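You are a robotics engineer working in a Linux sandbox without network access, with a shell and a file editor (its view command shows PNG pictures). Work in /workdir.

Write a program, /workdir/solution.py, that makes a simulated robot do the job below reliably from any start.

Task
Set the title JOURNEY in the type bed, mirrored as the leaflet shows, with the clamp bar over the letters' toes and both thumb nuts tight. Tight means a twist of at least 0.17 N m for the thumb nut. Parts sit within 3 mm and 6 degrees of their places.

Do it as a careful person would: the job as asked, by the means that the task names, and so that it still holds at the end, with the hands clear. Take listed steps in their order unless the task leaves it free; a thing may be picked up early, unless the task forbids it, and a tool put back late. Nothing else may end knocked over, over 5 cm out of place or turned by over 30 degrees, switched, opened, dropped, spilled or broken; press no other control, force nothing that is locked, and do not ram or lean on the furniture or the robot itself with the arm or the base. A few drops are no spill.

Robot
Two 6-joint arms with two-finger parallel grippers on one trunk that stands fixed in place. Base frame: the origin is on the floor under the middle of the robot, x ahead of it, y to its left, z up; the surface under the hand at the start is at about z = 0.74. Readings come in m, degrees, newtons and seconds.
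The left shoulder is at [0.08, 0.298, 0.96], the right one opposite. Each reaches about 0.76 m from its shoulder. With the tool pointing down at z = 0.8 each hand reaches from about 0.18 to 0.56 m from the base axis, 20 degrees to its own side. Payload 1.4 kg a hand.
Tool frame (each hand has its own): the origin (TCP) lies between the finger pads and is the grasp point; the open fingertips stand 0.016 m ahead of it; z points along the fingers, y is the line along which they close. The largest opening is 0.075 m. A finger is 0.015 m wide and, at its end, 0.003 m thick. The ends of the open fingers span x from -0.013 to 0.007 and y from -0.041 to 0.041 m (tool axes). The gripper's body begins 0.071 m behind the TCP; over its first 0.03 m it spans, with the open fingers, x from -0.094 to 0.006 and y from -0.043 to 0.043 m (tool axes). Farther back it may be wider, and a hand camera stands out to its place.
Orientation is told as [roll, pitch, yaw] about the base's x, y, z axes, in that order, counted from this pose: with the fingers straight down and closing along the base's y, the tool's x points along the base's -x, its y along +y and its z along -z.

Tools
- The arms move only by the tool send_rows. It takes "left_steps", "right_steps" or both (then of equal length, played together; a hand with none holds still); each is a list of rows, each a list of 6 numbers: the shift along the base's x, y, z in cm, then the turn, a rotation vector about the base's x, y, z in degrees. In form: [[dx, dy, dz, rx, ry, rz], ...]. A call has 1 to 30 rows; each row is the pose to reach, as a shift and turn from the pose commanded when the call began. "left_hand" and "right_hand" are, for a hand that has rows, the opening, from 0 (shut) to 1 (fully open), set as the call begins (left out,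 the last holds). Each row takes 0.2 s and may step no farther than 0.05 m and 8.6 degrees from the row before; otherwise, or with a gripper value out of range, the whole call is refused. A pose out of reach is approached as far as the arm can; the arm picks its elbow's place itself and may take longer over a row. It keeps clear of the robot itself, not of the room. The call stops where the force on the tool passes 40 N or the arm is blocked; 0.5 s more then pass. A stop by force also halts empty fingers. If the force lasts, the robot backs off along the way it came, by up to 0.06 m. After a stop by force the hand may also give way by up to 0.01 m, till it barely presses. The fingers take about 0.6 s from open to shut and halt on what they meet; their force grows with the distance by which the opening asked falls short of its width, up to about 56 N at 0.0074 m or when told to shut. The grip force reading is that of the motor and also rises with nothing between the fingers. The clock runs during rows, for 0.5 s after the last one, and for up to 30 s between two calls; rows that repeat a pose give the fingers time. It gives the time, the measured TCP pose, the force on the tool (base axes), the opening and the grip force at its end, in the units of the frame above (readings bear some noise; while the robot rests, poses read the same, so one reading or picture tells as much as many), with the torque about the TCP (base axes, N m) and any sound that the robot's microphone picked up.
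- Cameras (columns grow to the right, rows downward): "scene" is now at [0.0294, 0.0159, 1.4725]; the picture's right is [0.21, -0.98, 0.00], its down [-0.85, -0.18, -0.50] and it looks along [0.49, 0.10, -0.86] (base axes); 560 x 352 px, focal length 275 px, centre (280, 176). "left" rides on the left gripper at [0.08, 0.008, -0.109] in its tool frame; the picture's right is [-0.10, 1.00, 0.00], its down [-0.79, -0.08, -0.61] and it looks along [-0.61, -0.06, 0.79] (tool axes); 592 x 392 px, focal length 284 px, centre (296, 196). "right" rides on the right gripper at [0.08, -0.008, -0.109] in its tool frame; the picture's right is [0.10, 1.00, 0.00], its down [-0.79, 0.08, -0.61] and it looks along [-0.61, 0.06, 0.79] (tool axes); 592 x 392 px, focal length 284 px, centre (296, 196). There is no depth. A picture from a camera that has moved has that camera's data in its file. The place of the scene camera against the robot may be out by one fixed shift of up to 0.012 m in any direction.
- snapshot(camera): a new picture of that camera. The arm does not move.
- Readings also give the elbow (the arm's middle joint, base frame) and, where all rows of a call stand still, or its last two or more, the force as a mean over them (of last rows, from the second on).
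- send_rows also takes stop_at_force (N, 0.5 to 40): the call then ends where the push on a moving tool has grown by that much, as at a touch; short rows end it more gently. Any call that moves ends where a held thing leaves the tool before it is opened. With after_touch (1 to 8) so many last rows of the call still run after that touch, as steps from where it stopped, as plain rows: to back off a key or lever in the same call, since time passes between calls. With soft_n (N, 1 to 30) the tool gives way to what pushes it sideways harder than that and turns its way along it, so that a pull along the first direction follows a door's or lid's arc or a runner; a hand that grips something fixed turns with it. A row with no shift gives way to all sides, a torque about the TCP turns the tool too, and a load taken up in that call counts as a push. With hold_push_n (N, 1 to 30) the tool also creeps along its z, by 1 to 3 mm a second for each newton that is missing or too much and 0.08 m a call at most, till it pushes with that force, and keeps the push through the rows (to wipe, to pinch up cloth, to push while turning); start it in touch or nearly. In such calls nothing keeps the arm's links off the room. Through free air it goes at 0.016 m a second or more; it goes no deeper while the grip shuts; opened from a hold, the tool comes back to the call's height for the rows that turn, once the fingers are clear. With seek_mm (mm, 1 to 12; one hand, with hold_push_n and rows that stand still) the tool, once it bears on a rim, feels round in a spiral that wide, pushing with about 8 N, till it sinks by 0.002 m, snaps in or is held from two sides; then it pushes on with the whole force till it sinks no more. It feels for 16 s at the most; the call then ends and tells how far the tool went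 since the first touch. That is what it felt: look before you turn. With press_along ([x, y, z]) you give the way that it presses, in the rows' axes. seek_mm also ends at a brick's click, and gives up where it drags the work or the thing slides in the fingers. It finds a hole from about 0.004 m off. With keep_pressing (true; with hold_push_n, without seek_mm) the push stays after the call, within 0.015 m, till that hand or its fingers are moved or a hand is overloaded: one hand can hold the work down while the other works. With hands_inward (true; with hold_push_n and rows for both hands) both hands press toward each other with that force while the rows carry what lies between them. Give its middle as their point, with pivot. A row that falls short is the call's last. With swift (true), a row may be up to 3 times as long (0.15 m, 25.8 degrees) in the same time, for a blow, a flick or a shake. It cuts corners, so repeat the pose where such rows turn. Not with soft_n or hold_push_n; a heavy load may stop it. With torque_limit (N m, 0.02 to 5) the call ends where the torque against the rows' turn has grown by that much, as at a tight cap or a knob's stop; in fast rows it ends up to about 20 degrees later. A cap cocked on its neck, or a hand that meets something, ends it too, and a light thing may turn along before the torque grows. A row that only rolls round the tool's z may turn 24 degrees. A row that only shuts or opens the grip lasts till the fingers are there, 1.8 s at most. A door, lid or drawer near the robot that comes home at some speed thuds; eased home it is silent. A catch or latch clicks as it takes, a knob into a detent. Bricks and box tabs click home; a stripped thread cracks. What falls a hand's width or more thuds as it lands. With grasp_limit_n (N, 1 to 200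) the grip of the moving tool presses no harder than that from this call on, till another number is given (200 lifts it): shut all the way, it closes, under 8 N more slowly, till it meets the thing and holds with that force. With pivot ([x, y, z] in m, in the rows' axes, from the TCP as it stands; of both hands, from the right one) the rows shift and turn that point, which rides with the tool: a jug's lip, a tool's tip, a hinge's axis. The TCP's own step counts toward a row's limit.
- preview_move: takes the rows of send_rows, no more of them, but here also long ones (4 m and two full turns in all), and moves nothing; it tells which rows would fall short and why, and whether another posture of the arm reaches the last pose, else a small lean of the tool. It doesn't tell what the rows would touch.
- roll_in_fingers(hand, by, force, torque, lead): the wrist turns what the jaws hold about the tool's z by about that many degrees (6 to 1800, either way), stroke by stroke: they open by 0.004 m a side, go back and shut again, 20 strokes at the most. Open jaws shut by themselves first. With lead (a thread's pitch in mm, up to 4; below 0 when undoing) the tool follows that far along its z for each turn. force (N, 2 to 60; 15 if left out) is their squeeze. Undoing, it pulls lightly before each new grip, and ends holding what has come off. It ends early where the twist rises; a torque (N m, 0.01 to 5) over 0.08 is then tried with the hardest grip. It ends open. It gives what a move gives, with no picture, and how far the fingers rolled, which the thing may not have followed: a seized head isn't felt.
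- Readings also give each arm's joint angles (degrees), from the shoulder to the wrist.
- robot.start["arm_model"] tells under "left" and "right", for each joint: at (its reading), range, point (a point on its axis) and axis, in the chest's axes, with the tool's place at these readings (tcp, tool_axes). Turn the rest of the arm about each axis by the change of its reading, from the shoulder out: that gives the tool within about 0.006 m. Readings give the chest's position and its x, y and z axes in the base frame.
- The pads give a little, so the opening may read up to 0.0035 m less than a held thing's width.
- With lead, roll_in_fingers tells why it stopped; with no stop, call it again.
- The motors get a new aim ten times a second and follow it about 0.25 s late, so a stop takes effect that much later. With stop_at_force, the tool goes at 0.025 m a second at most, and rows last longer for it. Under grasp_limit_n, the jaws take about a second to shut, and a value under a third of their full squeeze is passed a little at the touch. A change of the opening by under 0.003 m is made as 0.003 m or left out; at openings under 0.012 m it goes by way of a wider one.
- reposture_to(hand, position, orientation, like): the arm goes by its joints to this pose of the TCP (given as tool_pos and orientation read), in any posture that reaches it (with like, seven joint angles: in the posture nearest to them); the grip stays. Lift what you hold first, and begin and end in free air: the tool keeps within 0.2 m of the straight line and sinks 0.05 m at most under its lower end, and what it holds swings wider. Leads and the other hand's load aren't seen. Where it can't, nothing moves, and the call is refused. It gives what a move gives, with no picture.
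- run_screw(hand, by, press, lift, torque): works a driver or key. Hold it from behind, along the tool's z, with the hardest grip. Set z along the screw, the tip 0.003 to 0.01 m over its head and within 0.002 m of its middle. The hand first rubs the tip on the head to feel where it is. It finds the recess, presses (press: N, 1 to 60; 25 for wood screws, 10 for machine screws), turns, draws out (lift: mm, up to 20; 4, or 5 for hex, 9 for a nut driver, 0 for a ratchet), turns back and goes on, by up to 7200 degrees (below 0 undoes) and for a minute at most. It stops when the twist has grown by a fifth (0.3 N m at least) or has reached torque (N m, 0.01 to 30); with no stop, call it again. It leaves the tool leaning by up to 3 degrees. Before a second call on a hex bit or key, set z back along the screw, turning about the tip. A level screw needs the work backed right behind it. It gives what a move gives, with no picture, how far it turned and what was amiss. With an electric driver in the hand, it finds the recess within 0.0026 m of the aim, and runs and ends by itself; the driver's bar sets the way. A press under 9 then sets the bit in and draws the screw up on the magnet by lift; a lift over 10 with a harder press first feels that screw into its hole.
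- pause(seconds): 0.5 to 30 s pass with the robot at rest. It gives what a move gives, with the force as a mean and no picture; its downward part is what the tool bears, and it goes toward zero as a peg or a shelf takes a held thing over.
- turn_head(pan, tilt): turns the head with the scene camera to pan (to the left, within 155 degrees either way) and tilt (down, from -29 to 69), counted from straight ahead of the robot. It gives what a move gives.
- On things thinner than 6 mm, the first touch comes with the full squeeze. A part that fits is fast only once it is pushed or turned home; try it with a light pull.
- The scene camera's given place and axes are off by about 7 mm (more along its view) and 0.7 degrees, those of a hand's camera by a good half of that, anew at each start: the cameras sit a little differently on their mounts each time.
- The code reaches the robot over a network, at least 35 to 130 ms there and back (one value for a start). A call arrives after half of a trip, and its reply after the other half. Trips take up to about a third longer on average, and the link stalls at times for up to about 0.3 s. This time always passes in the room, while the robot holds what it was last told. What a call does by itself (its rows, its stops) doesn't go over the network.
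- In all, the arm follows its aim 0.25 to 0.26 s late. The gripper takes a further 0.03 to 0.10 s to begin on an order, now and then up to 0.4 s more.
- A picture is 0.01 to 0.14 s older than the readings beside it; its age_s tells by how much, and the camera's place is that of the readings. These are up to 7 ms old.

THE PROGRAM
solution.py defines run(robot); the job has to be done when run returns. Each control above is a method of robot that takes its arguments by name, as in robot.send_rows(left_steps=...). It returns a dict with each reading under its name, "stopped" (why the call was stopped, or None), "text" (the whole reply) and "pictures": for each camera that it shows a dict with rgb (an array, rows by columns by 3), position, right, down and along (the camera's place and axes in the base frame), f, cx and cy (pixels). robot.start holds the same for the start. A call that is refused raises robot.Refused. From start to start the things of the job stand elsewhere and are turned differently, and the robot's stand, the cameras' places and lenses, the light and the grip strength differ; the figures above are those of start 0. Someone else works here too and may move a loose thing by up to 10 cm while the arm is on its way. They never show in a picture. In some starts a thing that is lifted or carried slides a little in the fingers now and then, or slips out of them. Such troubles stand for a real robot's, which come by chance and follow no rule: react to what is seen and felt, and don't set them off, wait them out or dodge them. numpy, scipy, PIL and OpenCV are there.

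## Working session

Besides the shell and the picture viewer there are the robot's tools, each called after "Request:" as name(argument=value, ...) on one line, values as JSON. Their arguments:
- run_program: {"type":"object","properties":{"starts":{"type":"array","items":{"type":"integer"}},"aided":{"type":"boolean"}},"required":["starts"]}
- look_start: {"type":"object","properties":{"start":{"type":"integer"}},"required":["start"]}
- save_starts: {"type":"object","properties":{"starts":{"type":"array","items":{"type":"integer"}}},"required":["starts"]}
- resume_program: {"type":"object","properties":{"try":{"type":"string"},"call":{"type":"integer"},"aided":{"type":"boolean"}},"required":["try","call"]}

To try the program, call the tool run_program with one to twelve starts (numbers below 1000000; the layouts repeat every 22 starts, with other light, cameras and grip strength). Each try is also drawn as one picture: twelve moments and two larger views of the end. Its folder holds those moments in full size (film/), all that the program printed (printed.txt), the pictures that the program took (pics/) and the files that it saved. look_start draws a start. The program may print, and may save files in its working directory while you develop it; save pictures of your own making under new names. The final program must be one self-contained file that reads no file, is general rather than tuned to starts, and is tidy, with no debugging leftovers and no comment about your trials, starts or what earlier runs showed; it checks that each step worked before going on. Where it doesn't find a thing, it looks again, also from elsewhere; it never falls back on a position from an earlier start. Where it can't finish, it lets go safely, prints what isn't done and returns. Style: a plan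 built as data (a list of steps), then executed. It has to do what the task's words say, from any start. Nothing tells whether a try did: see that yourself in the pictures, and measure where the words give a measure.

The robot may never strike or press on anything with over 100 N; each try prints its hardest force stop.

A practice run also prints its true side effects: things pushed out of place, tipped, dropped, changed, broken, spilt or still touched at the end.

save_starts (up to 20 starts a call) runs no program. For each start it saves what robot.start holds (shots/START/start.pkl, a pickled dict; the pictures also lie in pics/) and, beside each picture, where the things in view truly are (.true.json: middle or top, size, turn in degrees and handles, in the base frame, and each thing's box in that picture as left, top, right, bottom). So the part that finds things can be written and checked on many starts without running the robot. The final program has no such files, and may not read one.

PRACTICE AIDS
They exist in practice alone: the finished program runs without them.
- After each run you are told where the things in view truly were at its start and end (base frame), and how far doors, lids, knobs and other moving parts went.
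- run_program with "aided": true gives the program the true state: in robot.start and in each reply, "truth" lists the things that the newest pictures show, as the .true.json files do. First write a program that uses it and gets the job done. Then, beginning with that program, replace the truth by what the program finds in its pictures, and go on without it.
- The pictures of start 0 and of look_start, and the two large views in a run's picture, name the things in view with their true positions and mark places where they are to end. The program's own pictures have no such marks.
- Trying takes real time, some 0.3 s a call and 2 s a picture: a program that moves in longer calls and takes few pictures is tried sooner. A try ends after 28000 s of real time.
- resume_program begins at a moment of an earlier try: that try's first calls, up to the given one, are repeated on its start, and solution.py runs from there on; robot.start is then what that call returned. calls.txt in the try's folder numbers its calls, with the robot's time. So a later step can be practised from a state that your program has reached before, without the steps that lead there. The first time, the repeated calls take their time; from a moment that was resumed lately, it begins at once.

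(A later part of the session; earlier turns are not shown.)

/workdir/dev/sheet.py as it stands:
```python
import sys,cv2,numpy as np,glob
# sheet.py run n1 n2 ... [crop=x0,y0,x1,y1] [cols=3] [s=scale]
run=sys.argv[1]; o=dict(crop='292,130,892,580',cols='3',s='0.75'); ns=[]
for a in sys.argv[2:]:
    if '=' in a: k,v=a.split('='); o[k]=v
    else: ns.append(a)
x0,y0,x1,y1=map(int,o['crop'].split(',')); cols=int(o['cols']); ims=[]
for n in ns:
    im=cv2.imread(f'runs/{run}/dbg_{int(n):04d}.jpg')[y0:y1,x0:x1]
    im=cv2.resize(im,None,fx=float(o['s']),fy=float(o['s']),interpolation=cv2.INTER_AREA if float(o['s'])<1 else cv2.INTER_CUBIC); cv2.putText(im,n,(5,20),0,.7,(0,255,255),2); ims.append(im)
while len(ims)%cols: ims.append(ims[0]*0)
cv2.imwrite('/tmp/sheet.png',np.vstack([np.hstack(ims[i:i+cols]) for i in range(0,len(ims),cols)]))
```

Request:
run_program(starts=[67,70,71,72,73,74], aided=true)

```text
start 67: the program ran to its end; ended at 817 s after 513 calls; force stops 0; side effects: none; picture: runs/025_start67/film.png
truly, at the start (base frame, m): type bed middle [0.429, -0.084, 0.758], turned 170.0 degrees; wood letter middle [0.489, 0.146, 0.76], turned -93.0 degrees; wood letter middle [0.434, 0.13, 0.76], turned -75.0 degrees; wood letter middle [0.56, 0.177, 0.76], turned -9.0 degrees; wood letter middle [0.589, 0.042, 0.757], turned -139.0 degrees; wood letter middle [0.242, 0.117, 0.752], turned -36.0 degrees; wood letter middle [0.544, 0.099, 0.76], turned -135.0 degrees; wood letter middle [0.477, 0.068, 0.76], turned 59.0 degrees; clamp bar middle [0.486, -0.496, 0.763], turned -175.0 degrees; thumb nut middle [0.494, -0.244, 0.752], turned -5.0 degrees; thumb nut middle [0.537, -0.429, 0.757], turned -115.0 degrees; clamp board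 middle [0.474, -0.386, 0.744], turned -89.0 degrees; spare letter middle [0.49, 0.206, 0.76], turned -88.0 degrees; spare letter middle [0.425, 0.087, 0.76], turned -97.0 degrees; letter board middle [0.492, 0.146, 0.744], turned -91.0 degrees
truly, at the end (base frame, m): type bed middle [0.341, -0.076, 0.758], turned 166.0 degrees; wood letter middle [0.277, -0.071, 0.764], turned 166.0 degrees; wood letter middle [0.295, -0.076, 0.764], turned 166.0 degrees; wood letter middle [0.316, -0.081, 0.764], turned 166.0 degrees; wood letter middle [0.354, -0.092, 0.762], turned -68.0 degrees; wood letter middle [0.323, 0.173, 0.752], turned 164.0 degrees; wood letter middle [0.376, -0.096, 0.764], turned 166.0 degrees; wood letter middle [0.396, -0.102, 0.764], turned 166.0 degrees; clamp bar middle [0.486, -0.496, 0.763], turned -175.0 degrees; thumb nut middle [0.494, -0.244, 0.752], turned -5.0 degrees; thumb nut middle [0.537, -0.429, 0.757], turned -115.0 degrees; spare letter middle [0.425, 0.087, 0.76], turned -97.0 degrees; letter board middle [0.492, 0.146, 0.744], turned -91.0 degrees; clamp board middle [0.474, -0.386, 0.744], turned -89.0 degrees
Trying to set the N: the left arm fell short. [367]
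Trying to set the N: the left arm fell short. [393]
Trying to set the N: the left arm fell short. [421]
Trying to set the N: the left arm fell short. [448]
Trying to set the N: the N doesn't go down into the bed. [477]
Trying to set the N: the N doesn't go down into the bed. [503]
Not done: set the N; check the row; lay the clamp bar; check the row under the bar; put on the first nut; tighten the first nut; put on the second nut; tighten the second nut; check the whole; take the hands away [513]
end; wall 1080 cpu 76

start 70: the program ran to its end; ended at 1289 s after 665 calls; force stops 0; side effects: none; picture: runs/025_start70/film.png
truly, at the start (base frame, m): type bed middle [0.452, 0.089, 0.758], turned -79.0 degrees; wood letter middle [0.45, 0.422, 0.76], turned -10.0 degrees; wood letter middle [0.284, 0.35, 0.752], turned 148.0 degrees; wood letter middle [0.541, 0.427, 0.76], turned 157.0 degrees; wood letter middle [0.476, 0.315, 0.76], turned -163.0 degrees; wood letter middle [0.338, 0.339, 0.752], turned -134.0 degrees; wood letter middle [0.584, 0.333, 0.76], turned -64.0 degrees; wood letter middle [0.595, 0.232, 0.756], turned -105.0 degrees; clamp bar middle [0.459, -0.148, 0.763], turned 144.0 degrees; thumb nut middle [0.405, -0.304, 0.757], turned -4.0 degrees; thumb nut middle [0.461, -0.301, 0.757], turned -38.0 degrees; clamp board middle [0.469, -0.209, 0.744], turned -96.0 degrees; spare letter middle [0.497, 0.4, 0.76], turned -87.0 degrees; spare letter middle [0.433, 0.28, 0.76], turned -96.0 degrees; letter board middle [0.5, 0.34, 0.744], turned -90.0 degrees
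truly, at the end (base frame, m): type bed middle [0.276, 0.034, 0.758], turned -79.0 degrees; wood letter middle [0.3, -0.026, 0.764], turned -79.0 degrees; wood letter middle [0.296, -0.007, 0.764], turned -79.0 degrees; wood letter middle [0.292, 0.014, 0.764], turned -79.0 degrees; wood letter middle [0.288, 0.034, 0.764], turned -79.0 degrees; wood letter middle [0.284, 0.056, 0.764], turned -79.0 degrees; wood letter middle [0.28, 0.075, 0.764], turned -79.0 degrees; wood letter middle [0.276, 0.095, 0.764], turned -79.0 degrees; clamp bar middle [0.262, 0.032, 0.772], turned 101.0 degrees; thumb nut middle [0.282, -0.067, 0.774], turned -12.0 degrees; thumb nut middle [0.243, 0.131, 0.774], turned -91.0 degrees; spare letter middle [0.497, 0.4, 0.76], turned -87.0 degrees; den door knob middle [0.248, -0.891, 0.935], turned to -0.0 degrees (shut 0.0, open 50.0); spare letter middle [0.433, 0.28, 0.76], turned -96.0 degrees; letter board middle [0.5, 0.34, 0.744], turned -90.0 degrees; clamp board middle [0.469, -0.209, 0.744], turned -96.0 degrees
truly, parts that move: den door turns from 0 (shut) to 100 (open) degrees: 75.4 at the start, 75.4 to 75.4 on the way, 75.4 at the end; den door knob turns from 0 (shut) to 50 (open) degrees: -0 at the start, -0 to -0 on the way, -0 at the end
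Done. [665]
end; wall 1960 cpu 109

start 71: the program ran to its end; ended at 1570 s after 874 calls; force stops 0; side effects: none; picture: runs/025_start71/film.png
truly, at the start (base frame, m): type bed middle [0.477, -0.013, 0.758], turned 103.0 degrees; wood letter middle [0.479, 0.227, 0.76], turned -86.0 degrees; wood letter middle [0.402, 0.27, 0.76], turned -86.0 degrees; wood letter middle [0.606, 0.358, 0.75], turned -114.0 degrees; wood letter middle [0.561, 0.18, 0.76], turned -88.0 degrees; wood letter middle [0.387, 0.331, 0.756], turned 37.0 degrees; wood letter middle [0.611, 0.193, 0.756], turned 119.0 degrees; wood letter middle [0.48, 0.159, 0.76], turned -174.0 degrees; clamp bar middle [0.496, -0.192, 0.763], turned 14.0 degrees; thumb nut middle [0.446, -0.383, 0.757], turned -93.0 degrees; thumb nut middle [0.41, -0.299, 0.757], turned -152.0 degrees; clamp board middle [0.457, -0.285, 0.744], turned -89.0 degrees; spare letter middle [0.497, 0.3, 0.76], turned -87.0 degrees; spare letter middle [0.433, 0.18, 0.76], turned -96.0 degrees; letter board middle [0.5, 0.24, 0.744], turned -90.0 degrees
truly, at the end (base frame, m): type bed middle [0.345, -0.042, 0.758], turned 103.0 degrees; wood letter middle [0.32, 0.018, 0.764], turned 103.0 degrees; wood letter middle [0.324, -0.001, 0.764], turned 103.0 degrees; wood letter middle [0.329, -0.022, 0.764], turned 103.0 degrees; wood letter middle [0.334, -0.042, 0.764], turned 102.0 degrees; wood letter middle [0.338, -0.063, 0.764], turned 103.0 degrees; wood letter middle [0.342, -0.083, 0.764], turned 103.0 degrees; wood letter middle [0.347, -0.103, 0.764], turned 103.0 degrees; clamp bar middle [0.359, -0.038, 0.772], turned -77.0 degrees; thumb nut middle [0.376, -0.134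, 0.78], turned 99.0 degrees; thumb nut middle [0.337, 0.059, 0.774], turned -175.0 degrees; clamp board middle [0.457, -0.285, 0.744], turned -89.0 degrees; yellow t-shirt middle [0.764, -0.418, 0.778], its own corners (two of the hem, then the upper outer ends) [[0.688, -0.418, 0.746], [0.754, -0.409, 0.745], [0.778, -0.508, 0.745], [0.711, -0.35, 0.749]], the middle of its top edge [0.839, -0.467, 0.749], 18% lying open; pressing basket middle [0.76, -0.426, 0.78], turned -98.0 degrees; title leaflet middle [0.746, 0.036, 0.873], turned -90.0 degrees; spare letter middle [0.497, 0.3, 0.76], turned -87.0 degrees
Trying to draw the bed within reach: the type bed isn't where it was. [70]
Trying to draw the bed within reach: the type bed isn't where it was. [78]
Trying to draw the bed within reach: the type bed isn't where it was. [86]
Trying to draw the bed within reach: the type bed isn't where it was. [94]
Trying to put on the first nut: the right arm was held up (stopped in row 5 (right hand): the held thing left the tool; the commanded pose is now the measured one). [403]
Trying to put on the second nut: the nut doesn't go onto the studs. [618]
Trying to put on the second nut: not in place: second nut. [666]
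Trying to put on the second nut: the nut is not to be seen. [720]
Trying to put on the second nut: the nut is not to be seen. [769]
Trying to put on the second nut: the nut is not to be seen. [821]
Trying to put on the second nut: the nut is not to be seen. [870]
Not done: put on the second nut; tighten the second nut; check the whole; take the hands away [874]
end; wall 2054 cpu 138

start 72: the program ran to its end; ended at 980 s after 566 calls; force stops 0; side effects: none; picture: runs/025_start72/film.png
truly, at the start (base frame, m): type bed middle [0.396, 0.027, 0.758], turned -85.0 degrees; wood letter middle [0.29, 0.292, 0.752], turned -145.0 degrees; wood letter middle [0.4, 0.411, 0.751], turned -38.0 degrees; wood letter middle [0.617, 0.178, 0.75], turned 153.0 degrees; wood letter middle [0.536, 0.409, 0.75], turned -90.0 degrees; wood letter middle [0.427, 0.347, 0.76], turned 168.0 degrees; wood letter middle [0.44, 0.18, 0.756], turned 32.0 degrees; wood letter middle [0.542, 0.245, 0.76], turned 171.0 degrees; clamp bar middle [0.508, -0.24, 0.763], turned -92.0 degrees; thumb nut middle [0.433, -0.216, 0.757], turned -45.0 degrees; thumb nut middle [0.432, -0.353, 0.757], turned 151.0 degrees; clamp board middle [0.475, -0.239, 0.744], turned -92.0 degrees; spare letter middle [0.497, 0.35, 0.76], turned -87.0 degrees; letter board middle [0.5, 0.29, 0.744], turned -90.0 degrees; spare letter middle [0.433, 0.23, 0.76], turned -96.0 degrees; title leaflet middle [0.703, -0.077, 0.873], turned -93.0 degrees
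truly, at the end (base frame, m): type bed middle [0.326, 0.0, 0.758], turned -87.0 degrees; wood letter middle [0.341, -0.063, 0.764], turned -87.0 degrees; wood letter middle [0.34, -0.044, 0.764], turned -87.0 degrees; wood letter middle [0.339, -0.022, 0.764], turned -87.0 degrees; wood letter middle [0.338, -0.002, 0.764], turned -87.0 degrees; wood letter middle [0.336, 0.02, 0.764], turned -87.0 degrees; wood letter middle [0.336, 0.04, 0.764], turned -87.0 degrees; wood letter middle [0.335, 0.061, 0.764], turned -87.0 degrees; clamp bar middle [0.313, -0.001, 0.772], turned -87.0 degrees; thumb nut middle [0.351, -0.104, 0.764], turned -91.0 degrees; thumb nut middle [0.432, -0.353, 0.757], turned 151.0 degrees; clamp board middle [0.475, -0.239, 0.744], turned -92.0 degrees; spare letter middle [0.433, 0.23, 0.76], turned -96.0 degrees; title leaflet middle [0.703, -0.077, 0.873], turned -93.0 degrees; spare letter middle [0.497, 0.35, 0.76], turned -87.0 degrees; letter board middle [0.5, 0.29, 0.744], turned -90.0 degrees
Trying to set the J: the left arm was held up (stopped in row 4 (left hand): the held thing left the tool; the commanded pose is now the measured one). [108]
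Trying to set the U: the left arm was held up (stopped in row 4 (left hand): the held thing left the tool; the commanded pose is now the measured one). [246]
Trying to put on the first nut: not in place: first nut. [542]
Trying to put on the first nut: the right hand can't get at the nut. [546]
Trying to put on the first nut: the right hand can't get at the nut. [550]
Trying to put on the first nut: the right hand can't get at the nut. [554]
Trying to put on the first nut: the right hand can't get at the nut. [558]
Trying to put on the first nut: the right hand can't get at the nut. [562]
Not done: put on the first nut; tighten the first nut; put on the second nut; tighten the second nut; check the whole; take the hands away [566]
end; wall 1282 cpu 136

start 73: the program ran to its end; ended at 676 s after 383 calls; force stops 0; side effects: none; picture: runs/025_start73/film.png
truly, at the start (base frame, m): type bed middle [0.54, 0.009, 0.758], turned 172.0 degrees; wood letter middle [0.547, 0.19, 0.76], turned -92.0 degrees; wood letter middle [0.461, 0.236, 0.76], turned -166.0 degrees; wood letter middle [0.641, 0.261, 0.76], turned 85.0 degrees; wood letter middle [0.54, 0.08, 0.75], turned 86.0 degrees; wood letter middle [0.399, 0.169, 0.752], turned 136.0 degrees; wood letter middle [0.642, 0.129, 0.76], turned -140.0 degrees; wood letter middle [0.641, 0.193, 0.76], turned 122.0 degrees; clamp bar middle [0.558, -0.235, 0.763], turned -74.0 degrees; thumb nut middle [0.442, -0.305, 0.749], turned -99.0 degrees; thumb nut middle [0.461, -0.395, 0.749], turned 3.0 degrees; clamp board middle [0.521, -0.298, 0.744], turned -77.0 degrees; spare letter middle [0.483, 0.13, 0.76], turned -96.0 degrees; spare letter middle [0.547, 0.25, 0.76], turned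 -87.0 degrees
truly, at the end (base frame, m): type bed middle [0.374, -0.077, 0.758], turned 171.0 degrees; wood letter middle [0.309, -0.079, 0.764], turned 171.0 degrees; wood letter middle [0.328, -0.082, 0.764], turned 171.0 degrees; wood letter middle [0.349, -0.085, 0.764], turned 171.0 degrees; wood letter middle [0.37, -0.088, 0.764], turned 171.0 degrees; wood letter middle [0.399, 0.169, 0.752], turned 136.0 degrees; wood letter middle [0.31, 0.163, 0.752], turned 179.0 degrees; wood letter middle [0.431, -0.098, 0.764], turned 172.0 degrees; clamp bar middle [0.558, -0.235, 0.763], turned -74.0 degrees; thumb nut middle [0.442, -0.305, 0.749], turned -99.0 degrees; thumb nut middle [0.461, -0.395, 0.749], turned 3.0 degrees; spare letter middle [0.483, 0.13, 0.76], turned -96.0 degrees; letter board middle [0.55, 0.19, 0.744], turned -90.0 degrees; spare letter middle [0.547, 0.25, 0.76], turned -87.0 degrees; clamp board middle [0.521, -0.298, 0.744], turned -77.0 degrees
Trying to set the E: the left arm was held up (out of reach). [322]
Trying to set the E: the left arm was held up (out of reach). [333]
Trying to set the E: the left arm was held up (out of reach). [344]
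Trying to set the E: the left arm was held up (out of reach). [355]
Trying to set the E: the left arm was held up (out of reach). [366]
Trying to set the E: the left arm was held up (out of reach). [377]
Not done: set the E; set the N; check the row; lay the clamp bar; check the row under the bar; put on the first nut; tighten the first nut; put on the second nut; tighten the second nut; check the whole; take the hands away [383]
end; wall 823 cpu 84

start 74: the program ran to its end; ended at 489 s after 304 calls; force stops 0; side effects: none; picture: runs/025_start74/film.png
truly, at the start (base frame, m): type bed middle [0.475, -0.008, 0.758], turned 22.0 degrees; wood letter middle [0.306, 0.254, 0.752], turned 127.0 degrees; wood letter middle [0.394, 0.343, 0.756], turned 42.0 degrees; wood letter middle [0.549, 0.32, 0.76], turned 2.0 degrees; wood letter middle [0.596, 0.276, 0.76], turned -7.0 degrees; wood letter middle [0.497, 0.245, 0.76], turned -119.0 degrees; wood letter middle [0.571, 0.221, 0.76], turned 163.0 degrees; wood letter middle [0.503, 0.18, 0.76], turned 94.0 degrees; clamp bar middle [0.534, -0.262, 0.761], turned -78.0 degrees; thumb nut middle [0.412, -0.413, 0.757], turned 76.0 degrees; thumb nut middle [0.464, -0.364, 0.757], turned -132.0 degrees; clamp board middle [0.458, -0.293, 0.744], turned -88.0 degrees; spare letter middle [0.497, 0.3, 0.76], turned -87.0 degrees; spare letter middle [0.433, 0.18, 0.76], turned -96.0 degrees; letter board middle [0.5, 0.24, 0.744], turned -90.0 degrees; title leaflet middle [0.728, -0.127, 0.873], turned -93.0 degrees
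truly, at the end (base frame, m): type bed middle [0.432, -0.04, 0.758], turned 33.0 degrees; wood letter middle [0.48, 0.004, 0.764], turned 33.0 degrees; wood letter middle [0.463, -0.006, 0.764], turned 33.0 degrees; wood letter middle [0.446, -0.019, 0.766], turned 32.0 degrees; wood letter middle [0.428, -0.029, 0.764], turned 32.0 degrees; wood letter middle [0.393, -0.052, 0.764], turned 33.0 degrees; wood letter middle [0.375, -0.063, 0.764], turned 33.0 degrees; clamp bar middle [0.534, -0.262, 0.761], turned -78.0 degrees; thumb nut middle [0.412, -0.413, 0.757], turned 76.0 degrees; thumb nut middle [0.464, -0.364, 0.757], turned -132.0 degrees; clamp board middle [0.458, -0.293, 0.744], turned -88.0 degrees; letter board middle [0.5, 0.24, 0.744], turned -90.0 degrees; title leaflet middle [0.728, -0.127, 0.873], turned -93.0 degrees
Trying to set the N: the left hand can't get at the N. [280]
Trying to set the N: the left hand can't get at the N. [284]
Trying to set the N: the left hand can't get at the N. [288]
Trying to set the N: the left hand can't get at the N. [292]
Trying to set the N: the left hand can't get at the N. [296]
Trying to set the N: the left hand can't get at the N. [300]
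Not done: set the N; check the row; lay the clamp bar; check the row under the bar; put on the first nut; tighten the first nut; put on the second nut; tighten the second nut; check the whole; take the hands away [304]
end; wall 591 cpu 40
```

```bash
cd /workdir && cat > dev/tr.sh <<'EOF'
#!/bin/bash
# tr.sh run from to [grep -v pattern]
awk -v a=$2 -v b=$3 '/^[0-9]+ /{n=$1} n>=a && n<=b' /workdir/runs/$1/trace.txt | grep -v "${4:-snapshot}" | sed -E 's/\(\[0\.[0-9., -]+\], -?[0-9.]+\)//; s/send_rows //; s/; the commanded pose is now the measured one//' | cut -c1-${W:-190}
EOF
chmod +x dev/tr.sh; grep "STEP\|# part\|PRINT\|# plan" runs/025_start67/trace.txt | cut -c1-150; dev/tr.sh 025_start67 345 368
```

```text
   # STEP 0 find the type bed
   # STEP 1 find the parts
   # STEP 2 draw the bed within reach
   # STEP 3 set the J
   # plan J [507.1, 138.5, 758.0] w 26.0 tilt 0 grip [0.0, 0.0, 31.2] [0.0, 0.0, -1.0] drop None
   # part J [-0.0, -2.0, -0.1, 0.5, 0.5, 1.4] 0.76
   # STEP 4 set the O
   # plan O [450.3, 123.6, 761.3] w 22.0 tilt 1 grip [-0.0, -3.0, 22.2] [0.0, 0.0, -1.0] drop [344.0, 165.0, 740.0]
   # plan O [344.0, 168.0, 751.5] w 26.0 tilt 0 grip [0.0, 0.0, 31.2] [0.0, 0.0, -1.0] drop None
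   # part O [-0.1, 0.2, 0.4, 1.2, 0.3, 3.0] 0.81
   # STEP 5 set the U
   # plan U [576.3, 165.8, 759.9] w 26.0 tilt 19 grip [-8.3, 0.0, 24.3] [0.3, 0.0, -0.9] drop [341.9, 170.1, 740.0]
   # plan U [344.0, 168.0, 751.5] w 26.0 tilt 0 grip [0.0, 0.0, 31.2] [0.0, 0.0, -1.0] drop None
   # part U [-0.5, 1.2, -0.2, 0.6, 0.3, 1.7] 0.76
   # STEP 6 set the R
   # plan R [604.1, 32.7, 755.4] w 20.0 tilt 34 grip [-0.0, -13.8, 21.8] [0.0, 0.8, -0.6] drop [344.0, 165.0, 740.0]
   # plan R [344.0, 168.0, 751.5] w 26.0 tilt 10 grip [3.6, -0.0, 30.9] [-0.2, 0.0, -1.0] drop None
   # part R [-0.1, -1.7, 0.9, -0.1, 0.2, 1.9] 0.88
   # STEP 7 set the Y
   # plan Y [495.8, 59.8, 758.8] w 26.0 tilt 20 grip [7.2, -0.0, 30.0] [-0.3, 0.0, -0.9] drop None
   # part Y [-0.3, -1.3, -0.2, -2.5, 0.5, 0.4] 0.94
   # STEP 8 set the E
   # plan E [561.3, 88.4, 759.8] w 26.0 tilt 30 grip [10.5, -0.0, 28.4] [-0.5, 0.0, -0.9] drop None
   # part E [0.4, 0.4, 0.0, -0.6, -0.2, 2.6] 0.83
   # STEP 9 set the N
   # plan N [256.6, 110.8, 749.5] w 22.0 tilt 0 grip [-0.0, -3.0, 25.2] [0.0, 0.0, -1.0] drop [344.0, 165.0, 740.0]
   # plan N [344.0, 168.0, 751.5] w 26.0 tilt 10 grip [3.6, -0.0, 30.9] [-0.2, 0.0, -1.0] drop None
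   # PRINT Trying to set the N: the left arm fell short.
   # STEP 9 set the N
   # plan N [344.0, 168.0, 753.5] w 26.0 tilt 10 grip [3.6, -0.0, 30.9] [-0.2, 0.0, -1.0] drop None
   # PRINT Trying to set the N: the left arm fell short.
   # STEP 9 set the N
   # plan N [344.0, 168.0, 753.5] w 26.0 tilt 10 grip [3.6, -0.0, 30.9] [-0.2, 0.0, -1.0] drop None
   # PRINT Trying to set the N: the left arm fell short.
   # STEP 9 set the N
   # plan N [344.0, 168.0, 753.5] w 26.0 tilt 10 grip [3.6, -0.0, 30.9] [-0.2, 0.0, -1.0] drop None
   # PRINT Trying to set the N: the left arm fell short.
   # STEP 9 set the N
   # plan N [344.0, 168.0, 753.5] w 26.0 tilt 10 grip [3.6, -0.0, 30.9] [-0.2, 0.0, -1.0] drop None
   # plan N [337.5, 172.8, 750.2] w 26.0 tilt 9 grip [3.6, -0.0, 30.9] [-0.2, 0.0, -1.0] drop None
   # PRINT Trying to set the N: the N doesn't go down into the bed.
   # STEP 9 set the N
   # plan N [344.0, 168.0, 753.5] w 26.0 tilt 10 grip [3.6, -0.0, 30.9] [-0.2, 0.0, -1.0] drop None
   # PRINT Trying to set the N: the N doesn't go down into the bed.
   # PRINT Not done: set the N; check the row; lay the clamp bar; check the row under the bar; put on the first nut; tighten the first nut; put on the
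345 4r[-0.03, 0.02, -3.77, -0.0, -0.0, 0.0] [0.3274, 0.1827, 0.7869] [-0.4, -0.2, 0.1] 0.0207 
346 5r[0.02, 0.06, -2.13, -0.1, 0.2, -0.33] [0.3278, 0.1837, 0.7653] [-0.6, -1.0, 0.2] 0.0207 
   # reach miss [0.1, 0.1, -0.2, 0.2, 0.5, -0.3] lag [-0.2, 0.1, -0.2, 0.1, 0.0, -1.7]
347 3r[0.0, 0.0, 0.0, 0.0, 0.0, 0.0] left_hand=0.423 [0.3272, 0.1842, 0.7646] [0.0, 0.3, 0.7] 0.0318 
348 5r[-0.02, 0.05, 4.56, 0.18, -0.09, 0.18] [0.3259, 0.1857, 0.8087] [-1.1, 0.3, -0.6] 0.0318 
   # plan N [344.0, 168.0, 751.5] w 26.0 tilt 10 grip [3.6, -0.0, 30.9] [-0.2, 0.0, -1.0] drop None
349 15r[-1.2, -0.67, 0.41, -1.75, -11.4, 89.89] left_hand=0.493 [0.3137, 0.1772, 0.8134] [2.1, -0.4, -0.9] 0.0366 
350 1r[0.0, 0.0, 0.0, 0.0, 0.0, 0.0] left_hand=0.493 [0.3139, 0.1777, 0.8132] [-0.1, -1.0, 0.0] 0.0366 
   # look N:0.97@[344, 170, 750]/1
352 6r[0.6, 0.18, -2.36, 0.05, 0.03, 0.53] [0.3215, 0.1796, 0.792] [0.6, -0.6, 0.4] 0.0366 
353 2r[-0.11, -0.0, -0.17, 0.23, 0.52, -0.17] [0.3194, 0.1802, 0.7897] [0.3, 0.6, 0.0] 0.0366 
   # reach miss [0.0, -0.2, 0.1, -0.5, 0.7, 0.1] lag [0.2, 0.0, -0.4, 1.2, -1.0, -1.5]
354 5r[0.39, -0.06, -2.16, -0.07, 0.24, -0.08] [0.3226, 0.1801, 0.7681] [-0.9, -0.3, 0.9] 0.0366 
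   # reach miss [0.1, 0.5, 0.3, -0.6, 0.5, -0.1] lag [0.1, -0.4, -0.7, 1.9, -1.5, -1.6]
355 3r[0.0, 0.0, 0.0, 0.0, 0.0, 0.0] grasp_limit_n=25 left_hand=0.0 [0.3234, 0.1796, 0.768] [-0.3, 0.5, -0.9] 0.0252 
356 4r[0.0, 0.0, 3.6, 0.0, 0.0, 0.0] [0.3224, 0.1798, 0.8013] [0.2, -0.3, -0.9] 0.0252 
   # load N 0.79 change [0.0, 1.0, -0.1, -2.3, -0.0, 1.4] gap 25.2 z 782.1 [0.325, 0.177, 0.785]
358 15r[3.18, -25.66, 2.45, 0.32, -2.15, -16.38] [0.3541, -0.0778, 0.8294] [1.5, -1.5, -0.4] 0.0252 
359 2r[-0.01, 0.01, -1.35, 0.0, 0.0, -0.0] [0.3545, -0.0776, 0.8169] [-0.7, 0.8, 1.0] 0.0252 
360 2r[0.12, -0.01, -0.24, 0.25, -0.02, -0.12] [0.3549, -0.0771, 0.8128] [-0.8, 1.5, -0.2] 0.0252 
   # reach miss [-0.1, 0.3, 0.3, -1.2, 0.7, -0.7] lag [0.3, -0.3, -0.4, 2.4, -0.8, -1.7]
   # load N 0.79 change [0.0, -0.1, -0.1, 0.6, -0.0, -0.9] gap 25.2 z 796.1 [0.352, -0.09, 0.794]
   # bed True 0.81 [354.4, -80.5, 741.4] 164.32 0.08  ('load in bed', [0.2, -0.2, 0.1, -16.5, 13.4, 43.2])
362 3r[0.18, 0.03, -0.73, 0.09, -0.22, -0.08] [0.3576, -0.0789, 0.81] [-1.1, 0.4, 0.7] 0.0252 
363 2r[-0.09, 0.21, -0.45, 0.28, 0.14, -0.07] [0.3575, -0.0784, 0.8099] [0.2, -1.1, 3.3] 0.0252 
364 2r[-0.06, 0.11, -0.31, 0.45, 0.25, -0.09] [0.3574, -0.0786, 0.8097] [-1.2, 0.5, 3.7] 0.0252 
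365 2r[-0.05, 0.13, -0.29, 0.37, 0.2, 0.18] [0.3577, -0.0787, 0.81] [1.0, -1.6, 5.0] 0.0252 
366 2r[-0.07, 0.13, -0.31, 0.13, 0.12, 0.15] [0.3576, -0.078, 0.8094] [-1.2, 1.0, 4.7] 0.0252 
   # reach miss [-0.3, -0.2, 0.1, 0.9, -1.2, 4.0] lag [1.9, 0.7, -0.3, -1.1, 6.1, -19.2]
367 14r[-0.17, -0.58, -3.2, 0.0, 0.0, 0.0] [0.3671, -0.0881, 0.803] [-0.8, 1.9, 14.0] 0.0252 
   # PRINT Trying to set the N: the left arm fell short.
368 pause seconds=0.5 [0.2204, -0.5293, 0.9505] [-0.2, -0.5, 0.7] 0.0189 
```

```bash
cd /workdir && python3 dev/sheet.py 025_start67 361 $(ls runs/025_start67/dbg_0{3[2-3],38}*.jpg | sed 's/.*dbg_0*//; s/.jpg//' | tr '\n' ' ' | cut -d' ' -f1-5) crop=292,80,892,480 cols=3 s=0.8; ls runs/025_start67/dbg_03* | tr '\n' ' ' | sed 's/runs.025_start67.dbg_//g'
```

```text
0306.jpg 0308.jpg 0313.jpg 0321.jpg 0325.jpg 0334.jpg 0337.jpg 0342.jpg 0351.jpg 0357.jpg 0361.jpg 0379.jpg 0384.jpg 0388.jpg 
```

View /tmp/sheet.png

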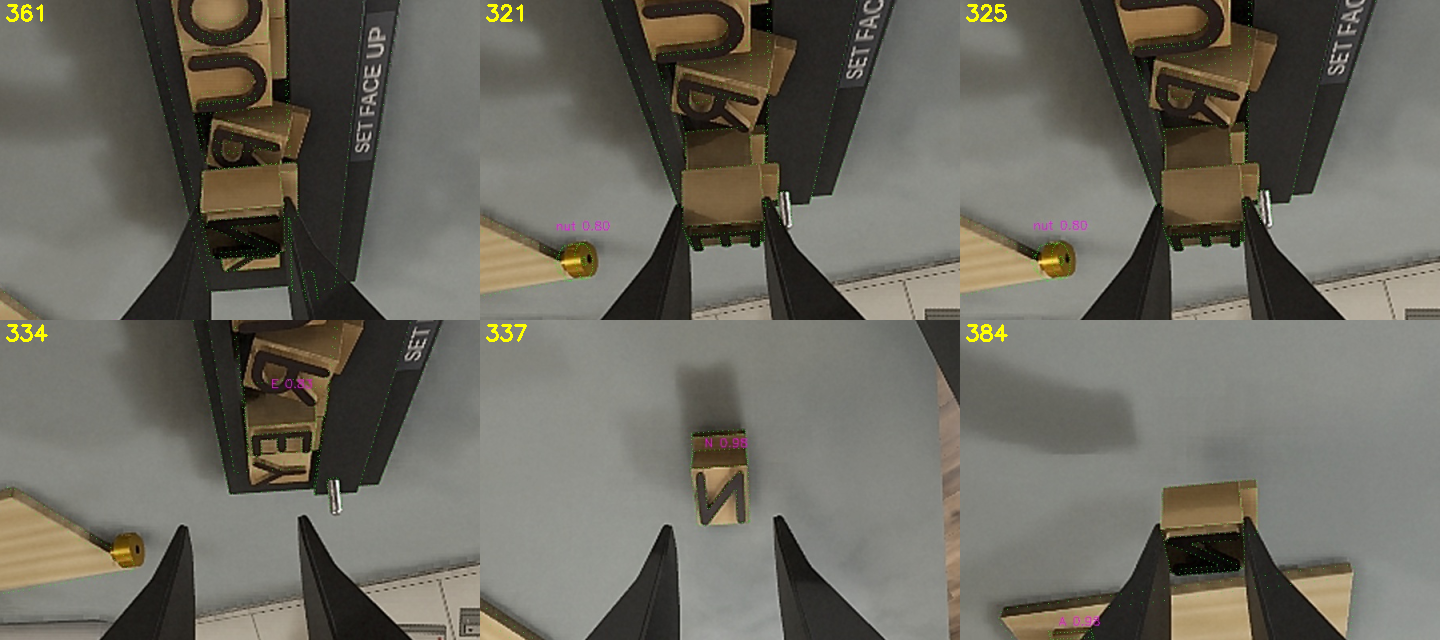

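```bash
cd /workdir && grep -n "# part R" runs/025_start67/trace.txt | head -1; dev/tr.sh 025_start67 276 321; ls runs/025_start67/dbg_02[6-9]* | tr '\n' ' ' | sed 's/runs.025_start67.dbg_//g'
```

```text
379:   # part R [-0.1, -1.7, 0.9, -0.1, 0.2, 1.9] 0.88
276 5r[-0.87, 0.21, 4.48, 0.1, -0.58, 0.03] [0.3264, -0.0741, 0.8241] [1.4, -2.8, 0.3] 0.0363 
   # bed True 0.8 [354.7, -82.3, 740.5] 164.0 0.32  
   # part R [-0.1, -1.7, 0.9, -0.1, 0.2, 1.9] 0.88
   # STEP 7 set the Y
   # plan Y [495.8, 59.8, 758.8] w 26.0 tilt 20 grip [7.2, -0.0, 30.0] [-0.3, 0.0, -0.9] drop None
278 15r[14.34, 15.26, -0.69, -12.07, 7.99, -92.77] left_hand=0.493 [0.4691, 0.0774, 0.8224] [-4.5, 2.1, 0.4] 0.0363 
279 3r[1.96, 1.53, -0.17, -6.75, -1.12, -12.85] left_hand=0.493 [0.4891, 0.0925, 0.8205] [0.9, -0.1, 0.6] 0.0363 
   # look E:0.88@[561, 88, 760]/0 A:0.97@[442, 78, 761]/0 Y:0.91@[493, 58, 760]/0
281 6r[-0.56, -0.54, -2.39, 0.51, 0.18, 0.01] [0.4849, 0.0887, 0.7978] [-0.4, -0.7, 0.1] 0.0363 
282 2r[-0.1, -0.11, -0.08, 0.23, -0.1, 0.1] [0.4841, 0.0877, 0.7963] [1.1, 0.1, 0.2] 0.0363 
   # reach miss [-0.3, 0.1, -0.2, 0.6, 0.7, -0.4] lag [0.8, -0.0, 0.2, -0.2, 1.1, -3.7]
283 5r[-0.46, -0.66, -2.03, 0.39, -0.18, 0.14] [0.4787, 0.0808, 0.7759] [-0.6, 0.5, 0.0] 0.0363 
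   # reach miss [0.2, -0.1, 0.4, -0.8, -0.3, -0.0] lag [0.6, 0.2, -0.1, 0.6, 1.4, -3.6]
284 3r[0.0, 0.0, 0.0, 0.0, 0.0, 0.0] grasp_limit_n=25 left_hand=0.0 [0.4778, 0.0806, 0.7736] [0.0, -0.2, -0.4] 0.0252 
285 4r[0.0, 0.0, 3.6, 0.0, 0.0, 0.0] [0.4768, 0.0808, 0.8067] [1.0, -0.5, -1.0] 0.0252 
   # load Y 0.89 change [-0.1, 0.0, -0.1, -0.4, 0.0, -2.6] gap 25.2 z 792.9 [0.475, 0.069, 0.792]
287 15r[-7.06, -12.74, 1.63, 13.07, -7.89, 85.06] [0.4078, -0.0476, 0.8271] [-2.8, 4.1, -0.7] 0.0252 
288 4r[-1.48, -4.4, -0.42, -4.41, -5.73, 20.0] [0.3928, -0.0913, 0.8243] [-2.9, 5.0, -0.4] 0.0252 
289 2r[-0.01, 0.01, -1.39, 0.0, -0.0, 0.0] [0.3925, -0.091, 0.8113] [0.1, -0.2, 0.4] 0.0252 
290 2r[0.14, 0.19, -0.48, 0.44, 0.32, 0.34] [0.3935, -0.0899, 0.8055] [-0.5, 0.5, -0.7] 0.0252 
   # reach miss [0.1, -0.2, 0.1, -0.4, -0.8, -1.0] lag [0.4, 0.6, 0.2, 1.7, 2.7, -3.8]
   # load Y 0.91 change [-0.0, 0.2, 0.0, 0.3, 0.1, -0.4] gap 25.2 z 795.1 [0.392, -0.101, 0.793]
   # bed True 0.79 [355.1, -80.8, 741.4] 164.22 0.1  ('load in bed', [-0.3, -0.2, -0.1, -57.1, 15.2, 42.3])
292 2r[0.07, 0.17, 0.11, -0.21, -0.07, 0.09] [0.394, -0.0892, 0.8056] [0.5, -0.8, 0.3] 0.0252 
293 2r[0.03, 0.12, 0.1, -0.23, -0.14, 0.09] [0.3933, -0.0866, 0.8026] [0.0, -0.8, -0.3] 0.0252 
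294 2r[0.08, -0.06, 0.31, -0.41, -0.31, -0.16] [0.3937, -0.0867, 0.804] [0.0, -0.1, -0.4] 0.0252 
295 2r[0.05, -0.05, 0.22, -0.23, -0.14, -0.12] [0.3943, -0.0866, 0.8061] [-0.8, 0.2, -0.7] 0.0252 
   # reach miss [-0.2, 0.0, 0.1, -0.1, 0.8, -0.9] lag [-0.2, -0.0, -0.1, 3.2, 1.3, 3.0]
   # load Y 0.92 change [-0.1, -0.1, 0.0, 0.0, -0.0, -0.0] gap 25.2 z 795.8 [0.392, -0.099, 0.794]
   # bed True 0.8 [356.0, -80.1, 741.3] 164.25 0.1  ('load in bed', [0.1, 0.1, 0.1, -56.6, 12.8, 43.1])
297 5r[0.08, 0.01, -1.8, 0.09, 0.05, -0.07] [0.3965, -0.089, 0.7969] [-0.7, 0.0, 0.2] 0.0252 
298 3r[-0.14, 0.25, -0.88, 0.82, 0.58, -0.1] [0.3948, -0.0859, 0.7862] [-0.8, 0.3, 0.5] 0.0252 
299 2r[0.02, -0.05, 0.13, -0.34, -0.15, 0.13] [0.3951, -0.0862, 0.7864] [-0.8, 1.3, -0.4] 0.0252 
300 2r[0.0, -0.02, 0.12, -0.27, -0.17, 0.15] [0.3951, -0.0857, 0.7866] [0.7, -1.7, -0.6] 0.0252 
301 2r[0.0, -0.06, 0.1, -0.09, 0.0, -0.02] [0.3948, -0.0857, 0.7865] [-1.5, 1.7, -0.6] 0.0252 
   # reach miss [0.1, 0.1, 0.0, -0.3, 0.8, -1.6] lag [-0.2, 0.2, 0.0, 2.5, 1.7, -0.8]
302 14r[0.41, -0.74, -1.54, 0.0, 0.0, 0.0] [0.3973, -0.0907, 0.7773] [-0.3, 0.3, 1.9] 0.0252 
   # held [-0.2, -0.5, -0.2, -60.4, 16.0, 14.0] lag [-0.4, -0.2, 0.2, 4.2, -0.8, -6.9]
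303 1r[-0.42, 0.08, 0.49, 0.43, 0.21, -0.19] [0.3961, -0.0915, 0.778] [1.5, -2.1, -0.2] 0.0252 
304 3r[0.0, 0.0, 0.0, 0.0, 0.0, 0.0] left_hand=0.483 [0.3962, -0.0894, 0.7777] [-0.2, 1.1, -0.1] 0.0363 
305 5r[-1.53, 0.49, 4.48, 0.6, -0.22, 0.06] [0.3815, -0.0874, 0.8187] [0.8, -0.8, -0.3] 0.0363 
   # bed True 0.81 [354.0, -80.9, 741.4] 164.12 0.09  
   # part Y [-0.3, -1.3, -0.2, -2.5, 0.5, 0.4] 0.94
   # STEP 8 set the E
   # plan E [561.3, 88.4, 759.8] w 26.0 tilt 30 grip [10.5, -0.0, 28.4] [-0.5, 0.0, -0.9] drop None
307 12r[14.52, 16.52, -0.87, 4.43, -13.01, 58.85] left_hand=0.493 [0.5249, 0.0771, 0.8149] [1.1, -1.2, -0.4] 0.0363 
   # look E:0.96@[562, 92, 760]/0
309 6r[1.08, 1.4, -2.34, -0.15, 0.69, -0.77] [0.5359, 0.0907, 0.7917] [-0.1, -0.1, -0.1] 0.0363 
   # reach miss [0.2, -0.5, -0.0, 0.2, -0.4, 0.3] lag [-0.3, 0.6, -0.0, 2.1, 2.6, -3.7]
310 5r[0.73, 0.78, -1.94, -0.28, 0.55, 0.04] [0.5432, 0.0988, 0.7728] [-1.6, 0.7, 1.1] 0.0363 
   # reach miss [-0.1, 0.3, 0.0, 0.1, 0.4, 0.5] lag [-0.2, 0.3, -0.1, 2.0, 2.3, -4.3]
311 3r[0.0, 0.0, 0.0, 0.0, 0.0, 0.0] grasp_limit_n=25 left_hand=0.0 [0.5431, 0.0984, 0.7725] [-0.6, -0.7, 1.9] 0.0252 
312 4r[0.0, 0.0, 3.6, 0.0, 0.0, 0.0] [0.5425, 0.0987, 0.8057] [-0.8, 0.0, 0.2] 0.0252 
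   # load E 0.88 change [-0.1, 0.9, 0.2, 0.1, 0.0, 0.1] gap 25.2 z 792.9 [0.541, 0.101, 0.792]
314 11r[-17.48, -18.14, 1.43, -2.17, -0.02, -58.93] [0.3635, -0.0708, 0.8106] [-0.4, 1.8, -1.1] 0.0252 
315 2r[0.68, -0.94, -0.44, -1.95, -0.57, -0.12] [0.3768, -0.0931, 0.821] [0.0, 0.0, 0.8] 0.0252 
316 5r[-0.65, 1.29, -1.48, 2.5, 1.62, 0.04] [0.3693, -0.08, 0.8035] [-0.8, -0.3, -0.3] 0.0252 
317 2r[0.07, -0.02, 0.19, -0.17, -0.31, 0.07] [0.3693, -0.0799, 0.803] [-0.1, -0.8, 1.2] 0.0252 
318 2r[0.07, -0.02, 0.22, -0.17, -0.31, 0.07] [0.3693, -0.0792, 0.8032] [1.0, -1.4, -0.6] 0.0252 
319 2r[0.07, -0.07, 0.21, -0.25, -0.14, 0.07] [0.3692, -0.0791, 0.8042] [0.5, -0.9, -0.2] 0.0252 
320 2r[0.08, -0.08, 0.14, -0.33, -0.19, 0.04] [0.3703, -0.0799, 0.8061] [0.3, -1.0, -0.3] 0.0252 
   # reach miss [-0.2, 0.0, 0.2, -0.0, 0.3, -0.1] lag [1.7, 0.7, 0.1, -3.5, 10.7, -7.1]
   # load E 0.86 change [0.0, 0.1, 0.1, 0.0, 0.1, -0.1] gap 25.2 z 796.8 [0.371, -0.093, 0.795]
   # bed True 0.77 [356.7, -81.2, 740.3] 164.36 0.24  ('load in bed', [0.2, 0.0, -0.1, -34.0, 12.8, 45.2])
0261.jpg 0265.jpg 0269.jpg 0277.jpg 0280.jpg 0286.jpg 0291.jpg 0296.jpg 
```

```bash
cd /workdir && python3 dev/sheet.py 025_start67 277 291 306 crop=292,0,892,480 cols=3 s=0.7; for r in 73 74; do grep "# plan" runs/025_start$r/trace.txt | tail -3 | cut -c1-150; done; dev/tr.sh 025_start73 308 324;  dev/tr.sh 025_start74 66 100 "snapshot\|reach miss"
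```

```text
   # plan E [306.9, 169.2, 752.0] w 26.0 tilt 20 grip [7.2, -0.0, 30.0] [-0.3, 0.0, -0.9] drop None
   # plan E [306.9, 169.0, 752.1] w 26.0 tilt 19 grip [7.2, -0.0, 30.0] [-0.3, 0.0, -0.9] drop None
   # plan E [306.4, 168.6, 752.1] w 26.0 tilt 20 grip [7.2, -0.0, 30.0] [-0.3, 0.0, -0.9] drop None
   # plan R [583.5, 284.0, 757.7] w 26.0 tilt 20 grip [-7.2, 0.0, 30.0] [0.3, 0.0, -0.9] drop None
   # plan Y [490.9, 187.2, 758.5] w 26.0 tilt 0 grip [0.0, 0.0, 31.2] [0.0, 0.0, -1.0] drop None
   # plan E [559.6, 229.7, 760.0] w 26.0 tilt 10 grip [6.6, -0.0, 30.4] [-0.2, 0.0, -1.0] drop None
   # load E 0.76 change [-0.0, -4.5, 0.0, -4.3, -0.1, -3.4] gap 17.1 z 793.5 [0.638, 0.129, 0.791]
309 17r[-32.63, 3.51, 0.97, 4.78, 0.48, -40.3] [0.311, 0.1654, 0.8157] [1.5, 0.8, -1.1] 0.0171 
310 4r[-0.0, 0.0, -3.8, 0.0, 0.0, 0.0] [0.3118, 0.1641, 0.781] [1.1, 1.9, 0.5] 0.0171 
311 5r[-0.16, 0.29, -2.11, 0.01, 0.19, -0.01] [0.3097, 0.1685, 0.7615] [-0.6, 1.4, 3.4] 0.0171 
312 2r[0.04, -0.1, -0.11, -0.13, 0.02, 0.08] [0.3095, 0.168, 0.7614] [-0.3, 1.8, 4.7] 0.0171 
313 2r[0.05, -0.07, -0.11, -0.13, -0.03, 0.05] [0.3095, 0.167, 0.7612] [-0.9, 1.0, 4.7] 0.0171 
   # reach miss [-0.5, 0.2, 0.1, -0.8, -0.1, 1.3] lag [0.3, -0.0, 0.0, 0.1, 1.3, -5.2]
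314 3r[0.0, 0.0, 0.0, 0.0, 0.0, 0.0] left_hand=0.375 [0.3097, 0.1672, 0.7616] [0.2, 1.0, -0.2] 0.028 
315 5r[0.13, 2.59, 4.17, -0.26, -0.09, 0.14] [0.3091, 0.194, 0.7952] [0.3, -1.0, -0.5] 0.028 
   # plan E [308.0, 168.0, 751.5] w 26.0 tilt 20 grip [7.2, -0.0, 30.0] [-0.3, 0.0, -0.9] drop None
316 15r[-2.68, -3.34, 1.81, 14.23, 16.23, 81.76] left_hand=0.493 [0.2836, 0.1623, 0.8148] [0.0, 0.6, 0.5] 0.037 
317 2r[0.24, -0.6, -0.01, -0.38, -1.91, 6.74] left_hand=0.493 [0.2855, 0.1558, 0.8154] [0.0, -0.5, 0.6] 0.037 
318 2r[-0.0, 0.0, -0.28, 0.0, 0.0, 0.0] [0.2866, 0.1543, 0.8139] [0.7, 0.4, -0.4] 0.037 
   # look E:0.96@[306, 168, 752]/1
320 5r[0.65, 0.01, -2.19, 0.27, 0.4, 0.97] [0.2924, 0.1558, 0.792] [0.1, -1.1, 1.1] 0.037 
321 2r[0.05, -0.1, 0.0, -0.0, 0.06, -0.03] [0.2933, 0.155, 0.7904] [-0.6, 0.9, 0.4] 0.037 
   # reach miss [0.1, -0.1, -0.1, 0.2, 0.6, -1.6] lag [-0.1, 0.1, 0.1, 0.1, -1.1, 0.6]
322 5r[0.73, -0.04, -1.91, -0.09, 0.06, 0.12] [0.297, 0.154, 0.7815] [-0.6, -0.1, 0.2] 0.037 left hand out of reach, approached as far as the arm can: row 3 (row 3: the arm would meet the ro
   # PRINT Trying to set the E: the left arm was held up (out of reach).
323 pause seconds=0.5 [0.2227, -0.5319, 0.9503] [-0.4, 0.4, -1.5] 0.0188 
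324 1r[0.0, 0.0, 0.01, 0.0, 0.0, 0.0] [0.297, 0.1541, 0.7815] [-0.6, -0.2, 0.3] 0.037 
66 12r[13.37, -0.51, 0.62, -2.98, -2.2, 60.27] left_hand=1.0 [0.5773, 0.3626, 0.8561] [0.6, 0.4, -0.6] 0.075 
   # look R:0.98@[582, 282, 756]/0 N:0.85@[482, 251, 755]/1 S:0.94@[483, 307, 760]/0 U:0.91@[535, 327, 761]/0 O:0.77@[381, 349, 758]/22
68 7r[-1.64, -14.47, -0.05, 0.23, 0.12, -20.02] left_hand=1.0 [0.5616, 0.2166, 0.8512] [1.2, -0.1, -1.1] 0.075 
   # look A:0.98@[421, 187, 759]/0 Y:0.86@[491, 187, 758]/0 R:0.84@[584, 284, 758]/0 E:0.84@[559, 228, 758]/0 S:0.82@[485, 307, 759]/0 U:0.82@[537, 327, 760]/0
   # STEP 2 draw the bed within reach
70 14r[-9.9, -20.52, -3.65, 21.41, -10.64, -75.29] left_hand=0.25 [0.4611, 0.012, 0.818] [-2.8, 1.7, 0.3] 0.0185 
   # bed True 0.66 [468.6, -3.1, 738.2] 22.22 0.09  
72 6r[0.21, -0.08, -2.54, 0.24, 0.01, -0.79] [0.464, 0.011, 0.7947] [-1.5, 0.4, -0.1] 0.0185 
73 2r[-0.05, 0.02, -0.15, -0.06, 0.22, -0.14] [0.4642, 0.0108, 0.7926] [-0.5, -0.2, -0.6] 0.0185 
74 5r[-0.09, 0.03, -2.2, -0.08, -0.01, 0.19] [0.4644, 0.0109, 0.7723] [0.1, 0.0, 0.1] 0.0185 
75 2r[-0.08, 0.02, -0.12, 0.01, 0.02, 0.14] [0.4638, 0.011, 0.7701] [1.0, -0.9, 1.0] 0.0185 
76 3r[0.0, 0.0, 0.0, 0.0, 0.0, 0.0] grasp_limit_n=200 left_hand=0.0 [0.4632, 0.0116, 0.77] [-0.8, 0.0, 0.5] 0.0078 
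77 4r[-1.36, -0.85, 0.16, 0.0, 0.0, 0.0] [0.4611, 0.0097, 0.7709] [4.3, 0.7, 1.3] 0.0078 
78 4r[-1.38, -0.81, 0.09, 0.14, 1.17, -0.13] [0.4589, 0.0084, 0.7711] [3.7, 2.8, 0.3] 0.0078 
79 4r[-1.38, -0.82, 0.07, -0.67, 1.71, -0.24] [0.4583, 0.0073, 0.7717] [6.9, 4.7, 0.4] 0.0078 
80 4r[-1.4, -0.78, 0.02, -0.8, 2.26, -0.23] [0.4555, 0.0047, 0.7717] [6.8, 7.6, -0.6] 0.0078 
81 4r[-1.43, -0.73, 0.02, -0.82, 2.26, -0.79] [0.4524, 0.0015, 0.772] [9.3, 7.1, 0.0] 0.0078 
82 4r[-1.48, -0.66, 0.0, -0.87, 2.15, -1.28] [0.4473, -0.0023, 0.7719] [8.9, 9.2, 1.6] 0.0078 
83 6r[6.91, 3.3, -0.13, 3.73, -12.21, 5.01] [0.4521, 0.0023, 0.7714] [-0.2, 0.3, -0.3] 0.0078 
84 3r[0.0, 0.0, 0.0, 0.0, 0.0, 0.0] left_hand=0.251 [0.4487, 0.0007, 0.7715] [-1.2, 0.9, -0.6] 0.0188 
85 5r[-0.11, 0.18, 4.66, 0.54, -0.52, 0.23] [0.4455, 0.0025, 0.8118] [0.9, -1.6, -1.2] 0.0188 
86 15r[-2.33, -0.1, 7.65, 6.05, -14.34, -83.25] [0.4231, 0.0012, 0.8895] [-2.6, 1.8, -1.2] 0.0188 
   # bed True 0.75 [461.2, -10.4, 739.5] 25.33 0.07  
88 15r[3.11, 0.48, -7.59, -5.26, 18.0, 83.99] left_hand=0.25 [0.455, 0.0026, 0.82] [-1.9, 0.2, 0.6] 0.0188 
   # bed True 0.66 [462.4, -8.0, 738.1] 24.99 0.15  
90 6r[0.05, 0.31, -2.74, 0.08, 0.49, -0.22] [0.4551, 0.0059, 0.7916] [-1.5, -1.1, -0.7] 0.0188 
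91 5r[0.05, -0.03, -2.1, -0.04, -0.22, -0.34] [0.4559, 0.0051, 0.7714] [1.1, -0.6, 0.4] 0.0188 
92 3r[0.0, 0.0, 0.0, 0.0, 0.0, 0.0] grasp_limit_n=200 left_hand=0.0 [0.4555, 0.0057, 0.7703] [0.3, 0.8, 0.3] 0.0078 
93 4r[-1.43, -0.72, 0.16, 0.0, 0.0, 0.0] [0.4526, 0.0031, 0.7712] [5.3, -0.6, 1.0] 0.0078 
94 4r[-1.47, -0.64, 0.09, 0.09, 1.36, -0.04] [0.4507, 0.0023, 0.7716] [6.2, 0.9, 0.1] 0.0078 
95 4r[-1.46, -0.65, 0.06, -0.4, 2.27, -0.04] [0.45, 0.0009, 0.7721] [7.6, 2.6, -1.1] 0.0078 
96 4r[-1.5, -0.58, 0.02, -0.67, 2.68, -0.12] [0.4485, -0.0001, 0.7722] [9.0, 4.5, -0.6] 0.0078 
97 4r[-1.5, -0.57, 0.01, -0.46, 2.77, -0.35] [0.4424, -0.0035, 0.7718] [5.0, 8.8, -0.5] 0.0078 
98 4r[-1.52, -0.55, 0.04, -0.62, 2.09, -1.42] [0.4374, -0.0071, 0.7718] [10.8, 6.1, 0.7] 0.0078 
99 6r[7.12, 2.39, -0.26, 2.63, -13.33, 4.43] [0.4426, -0.0028, 0.7714] [0.3, -0.8, 0.2] 0.0078 
100 3r[0.0, 0.0, 0.0, 0.0, 0.0, 0.0] left_hand=0.251 [0.4421, -0.003, 0.7712] [0.2, 0.6, 1.6] 0.0188 
```

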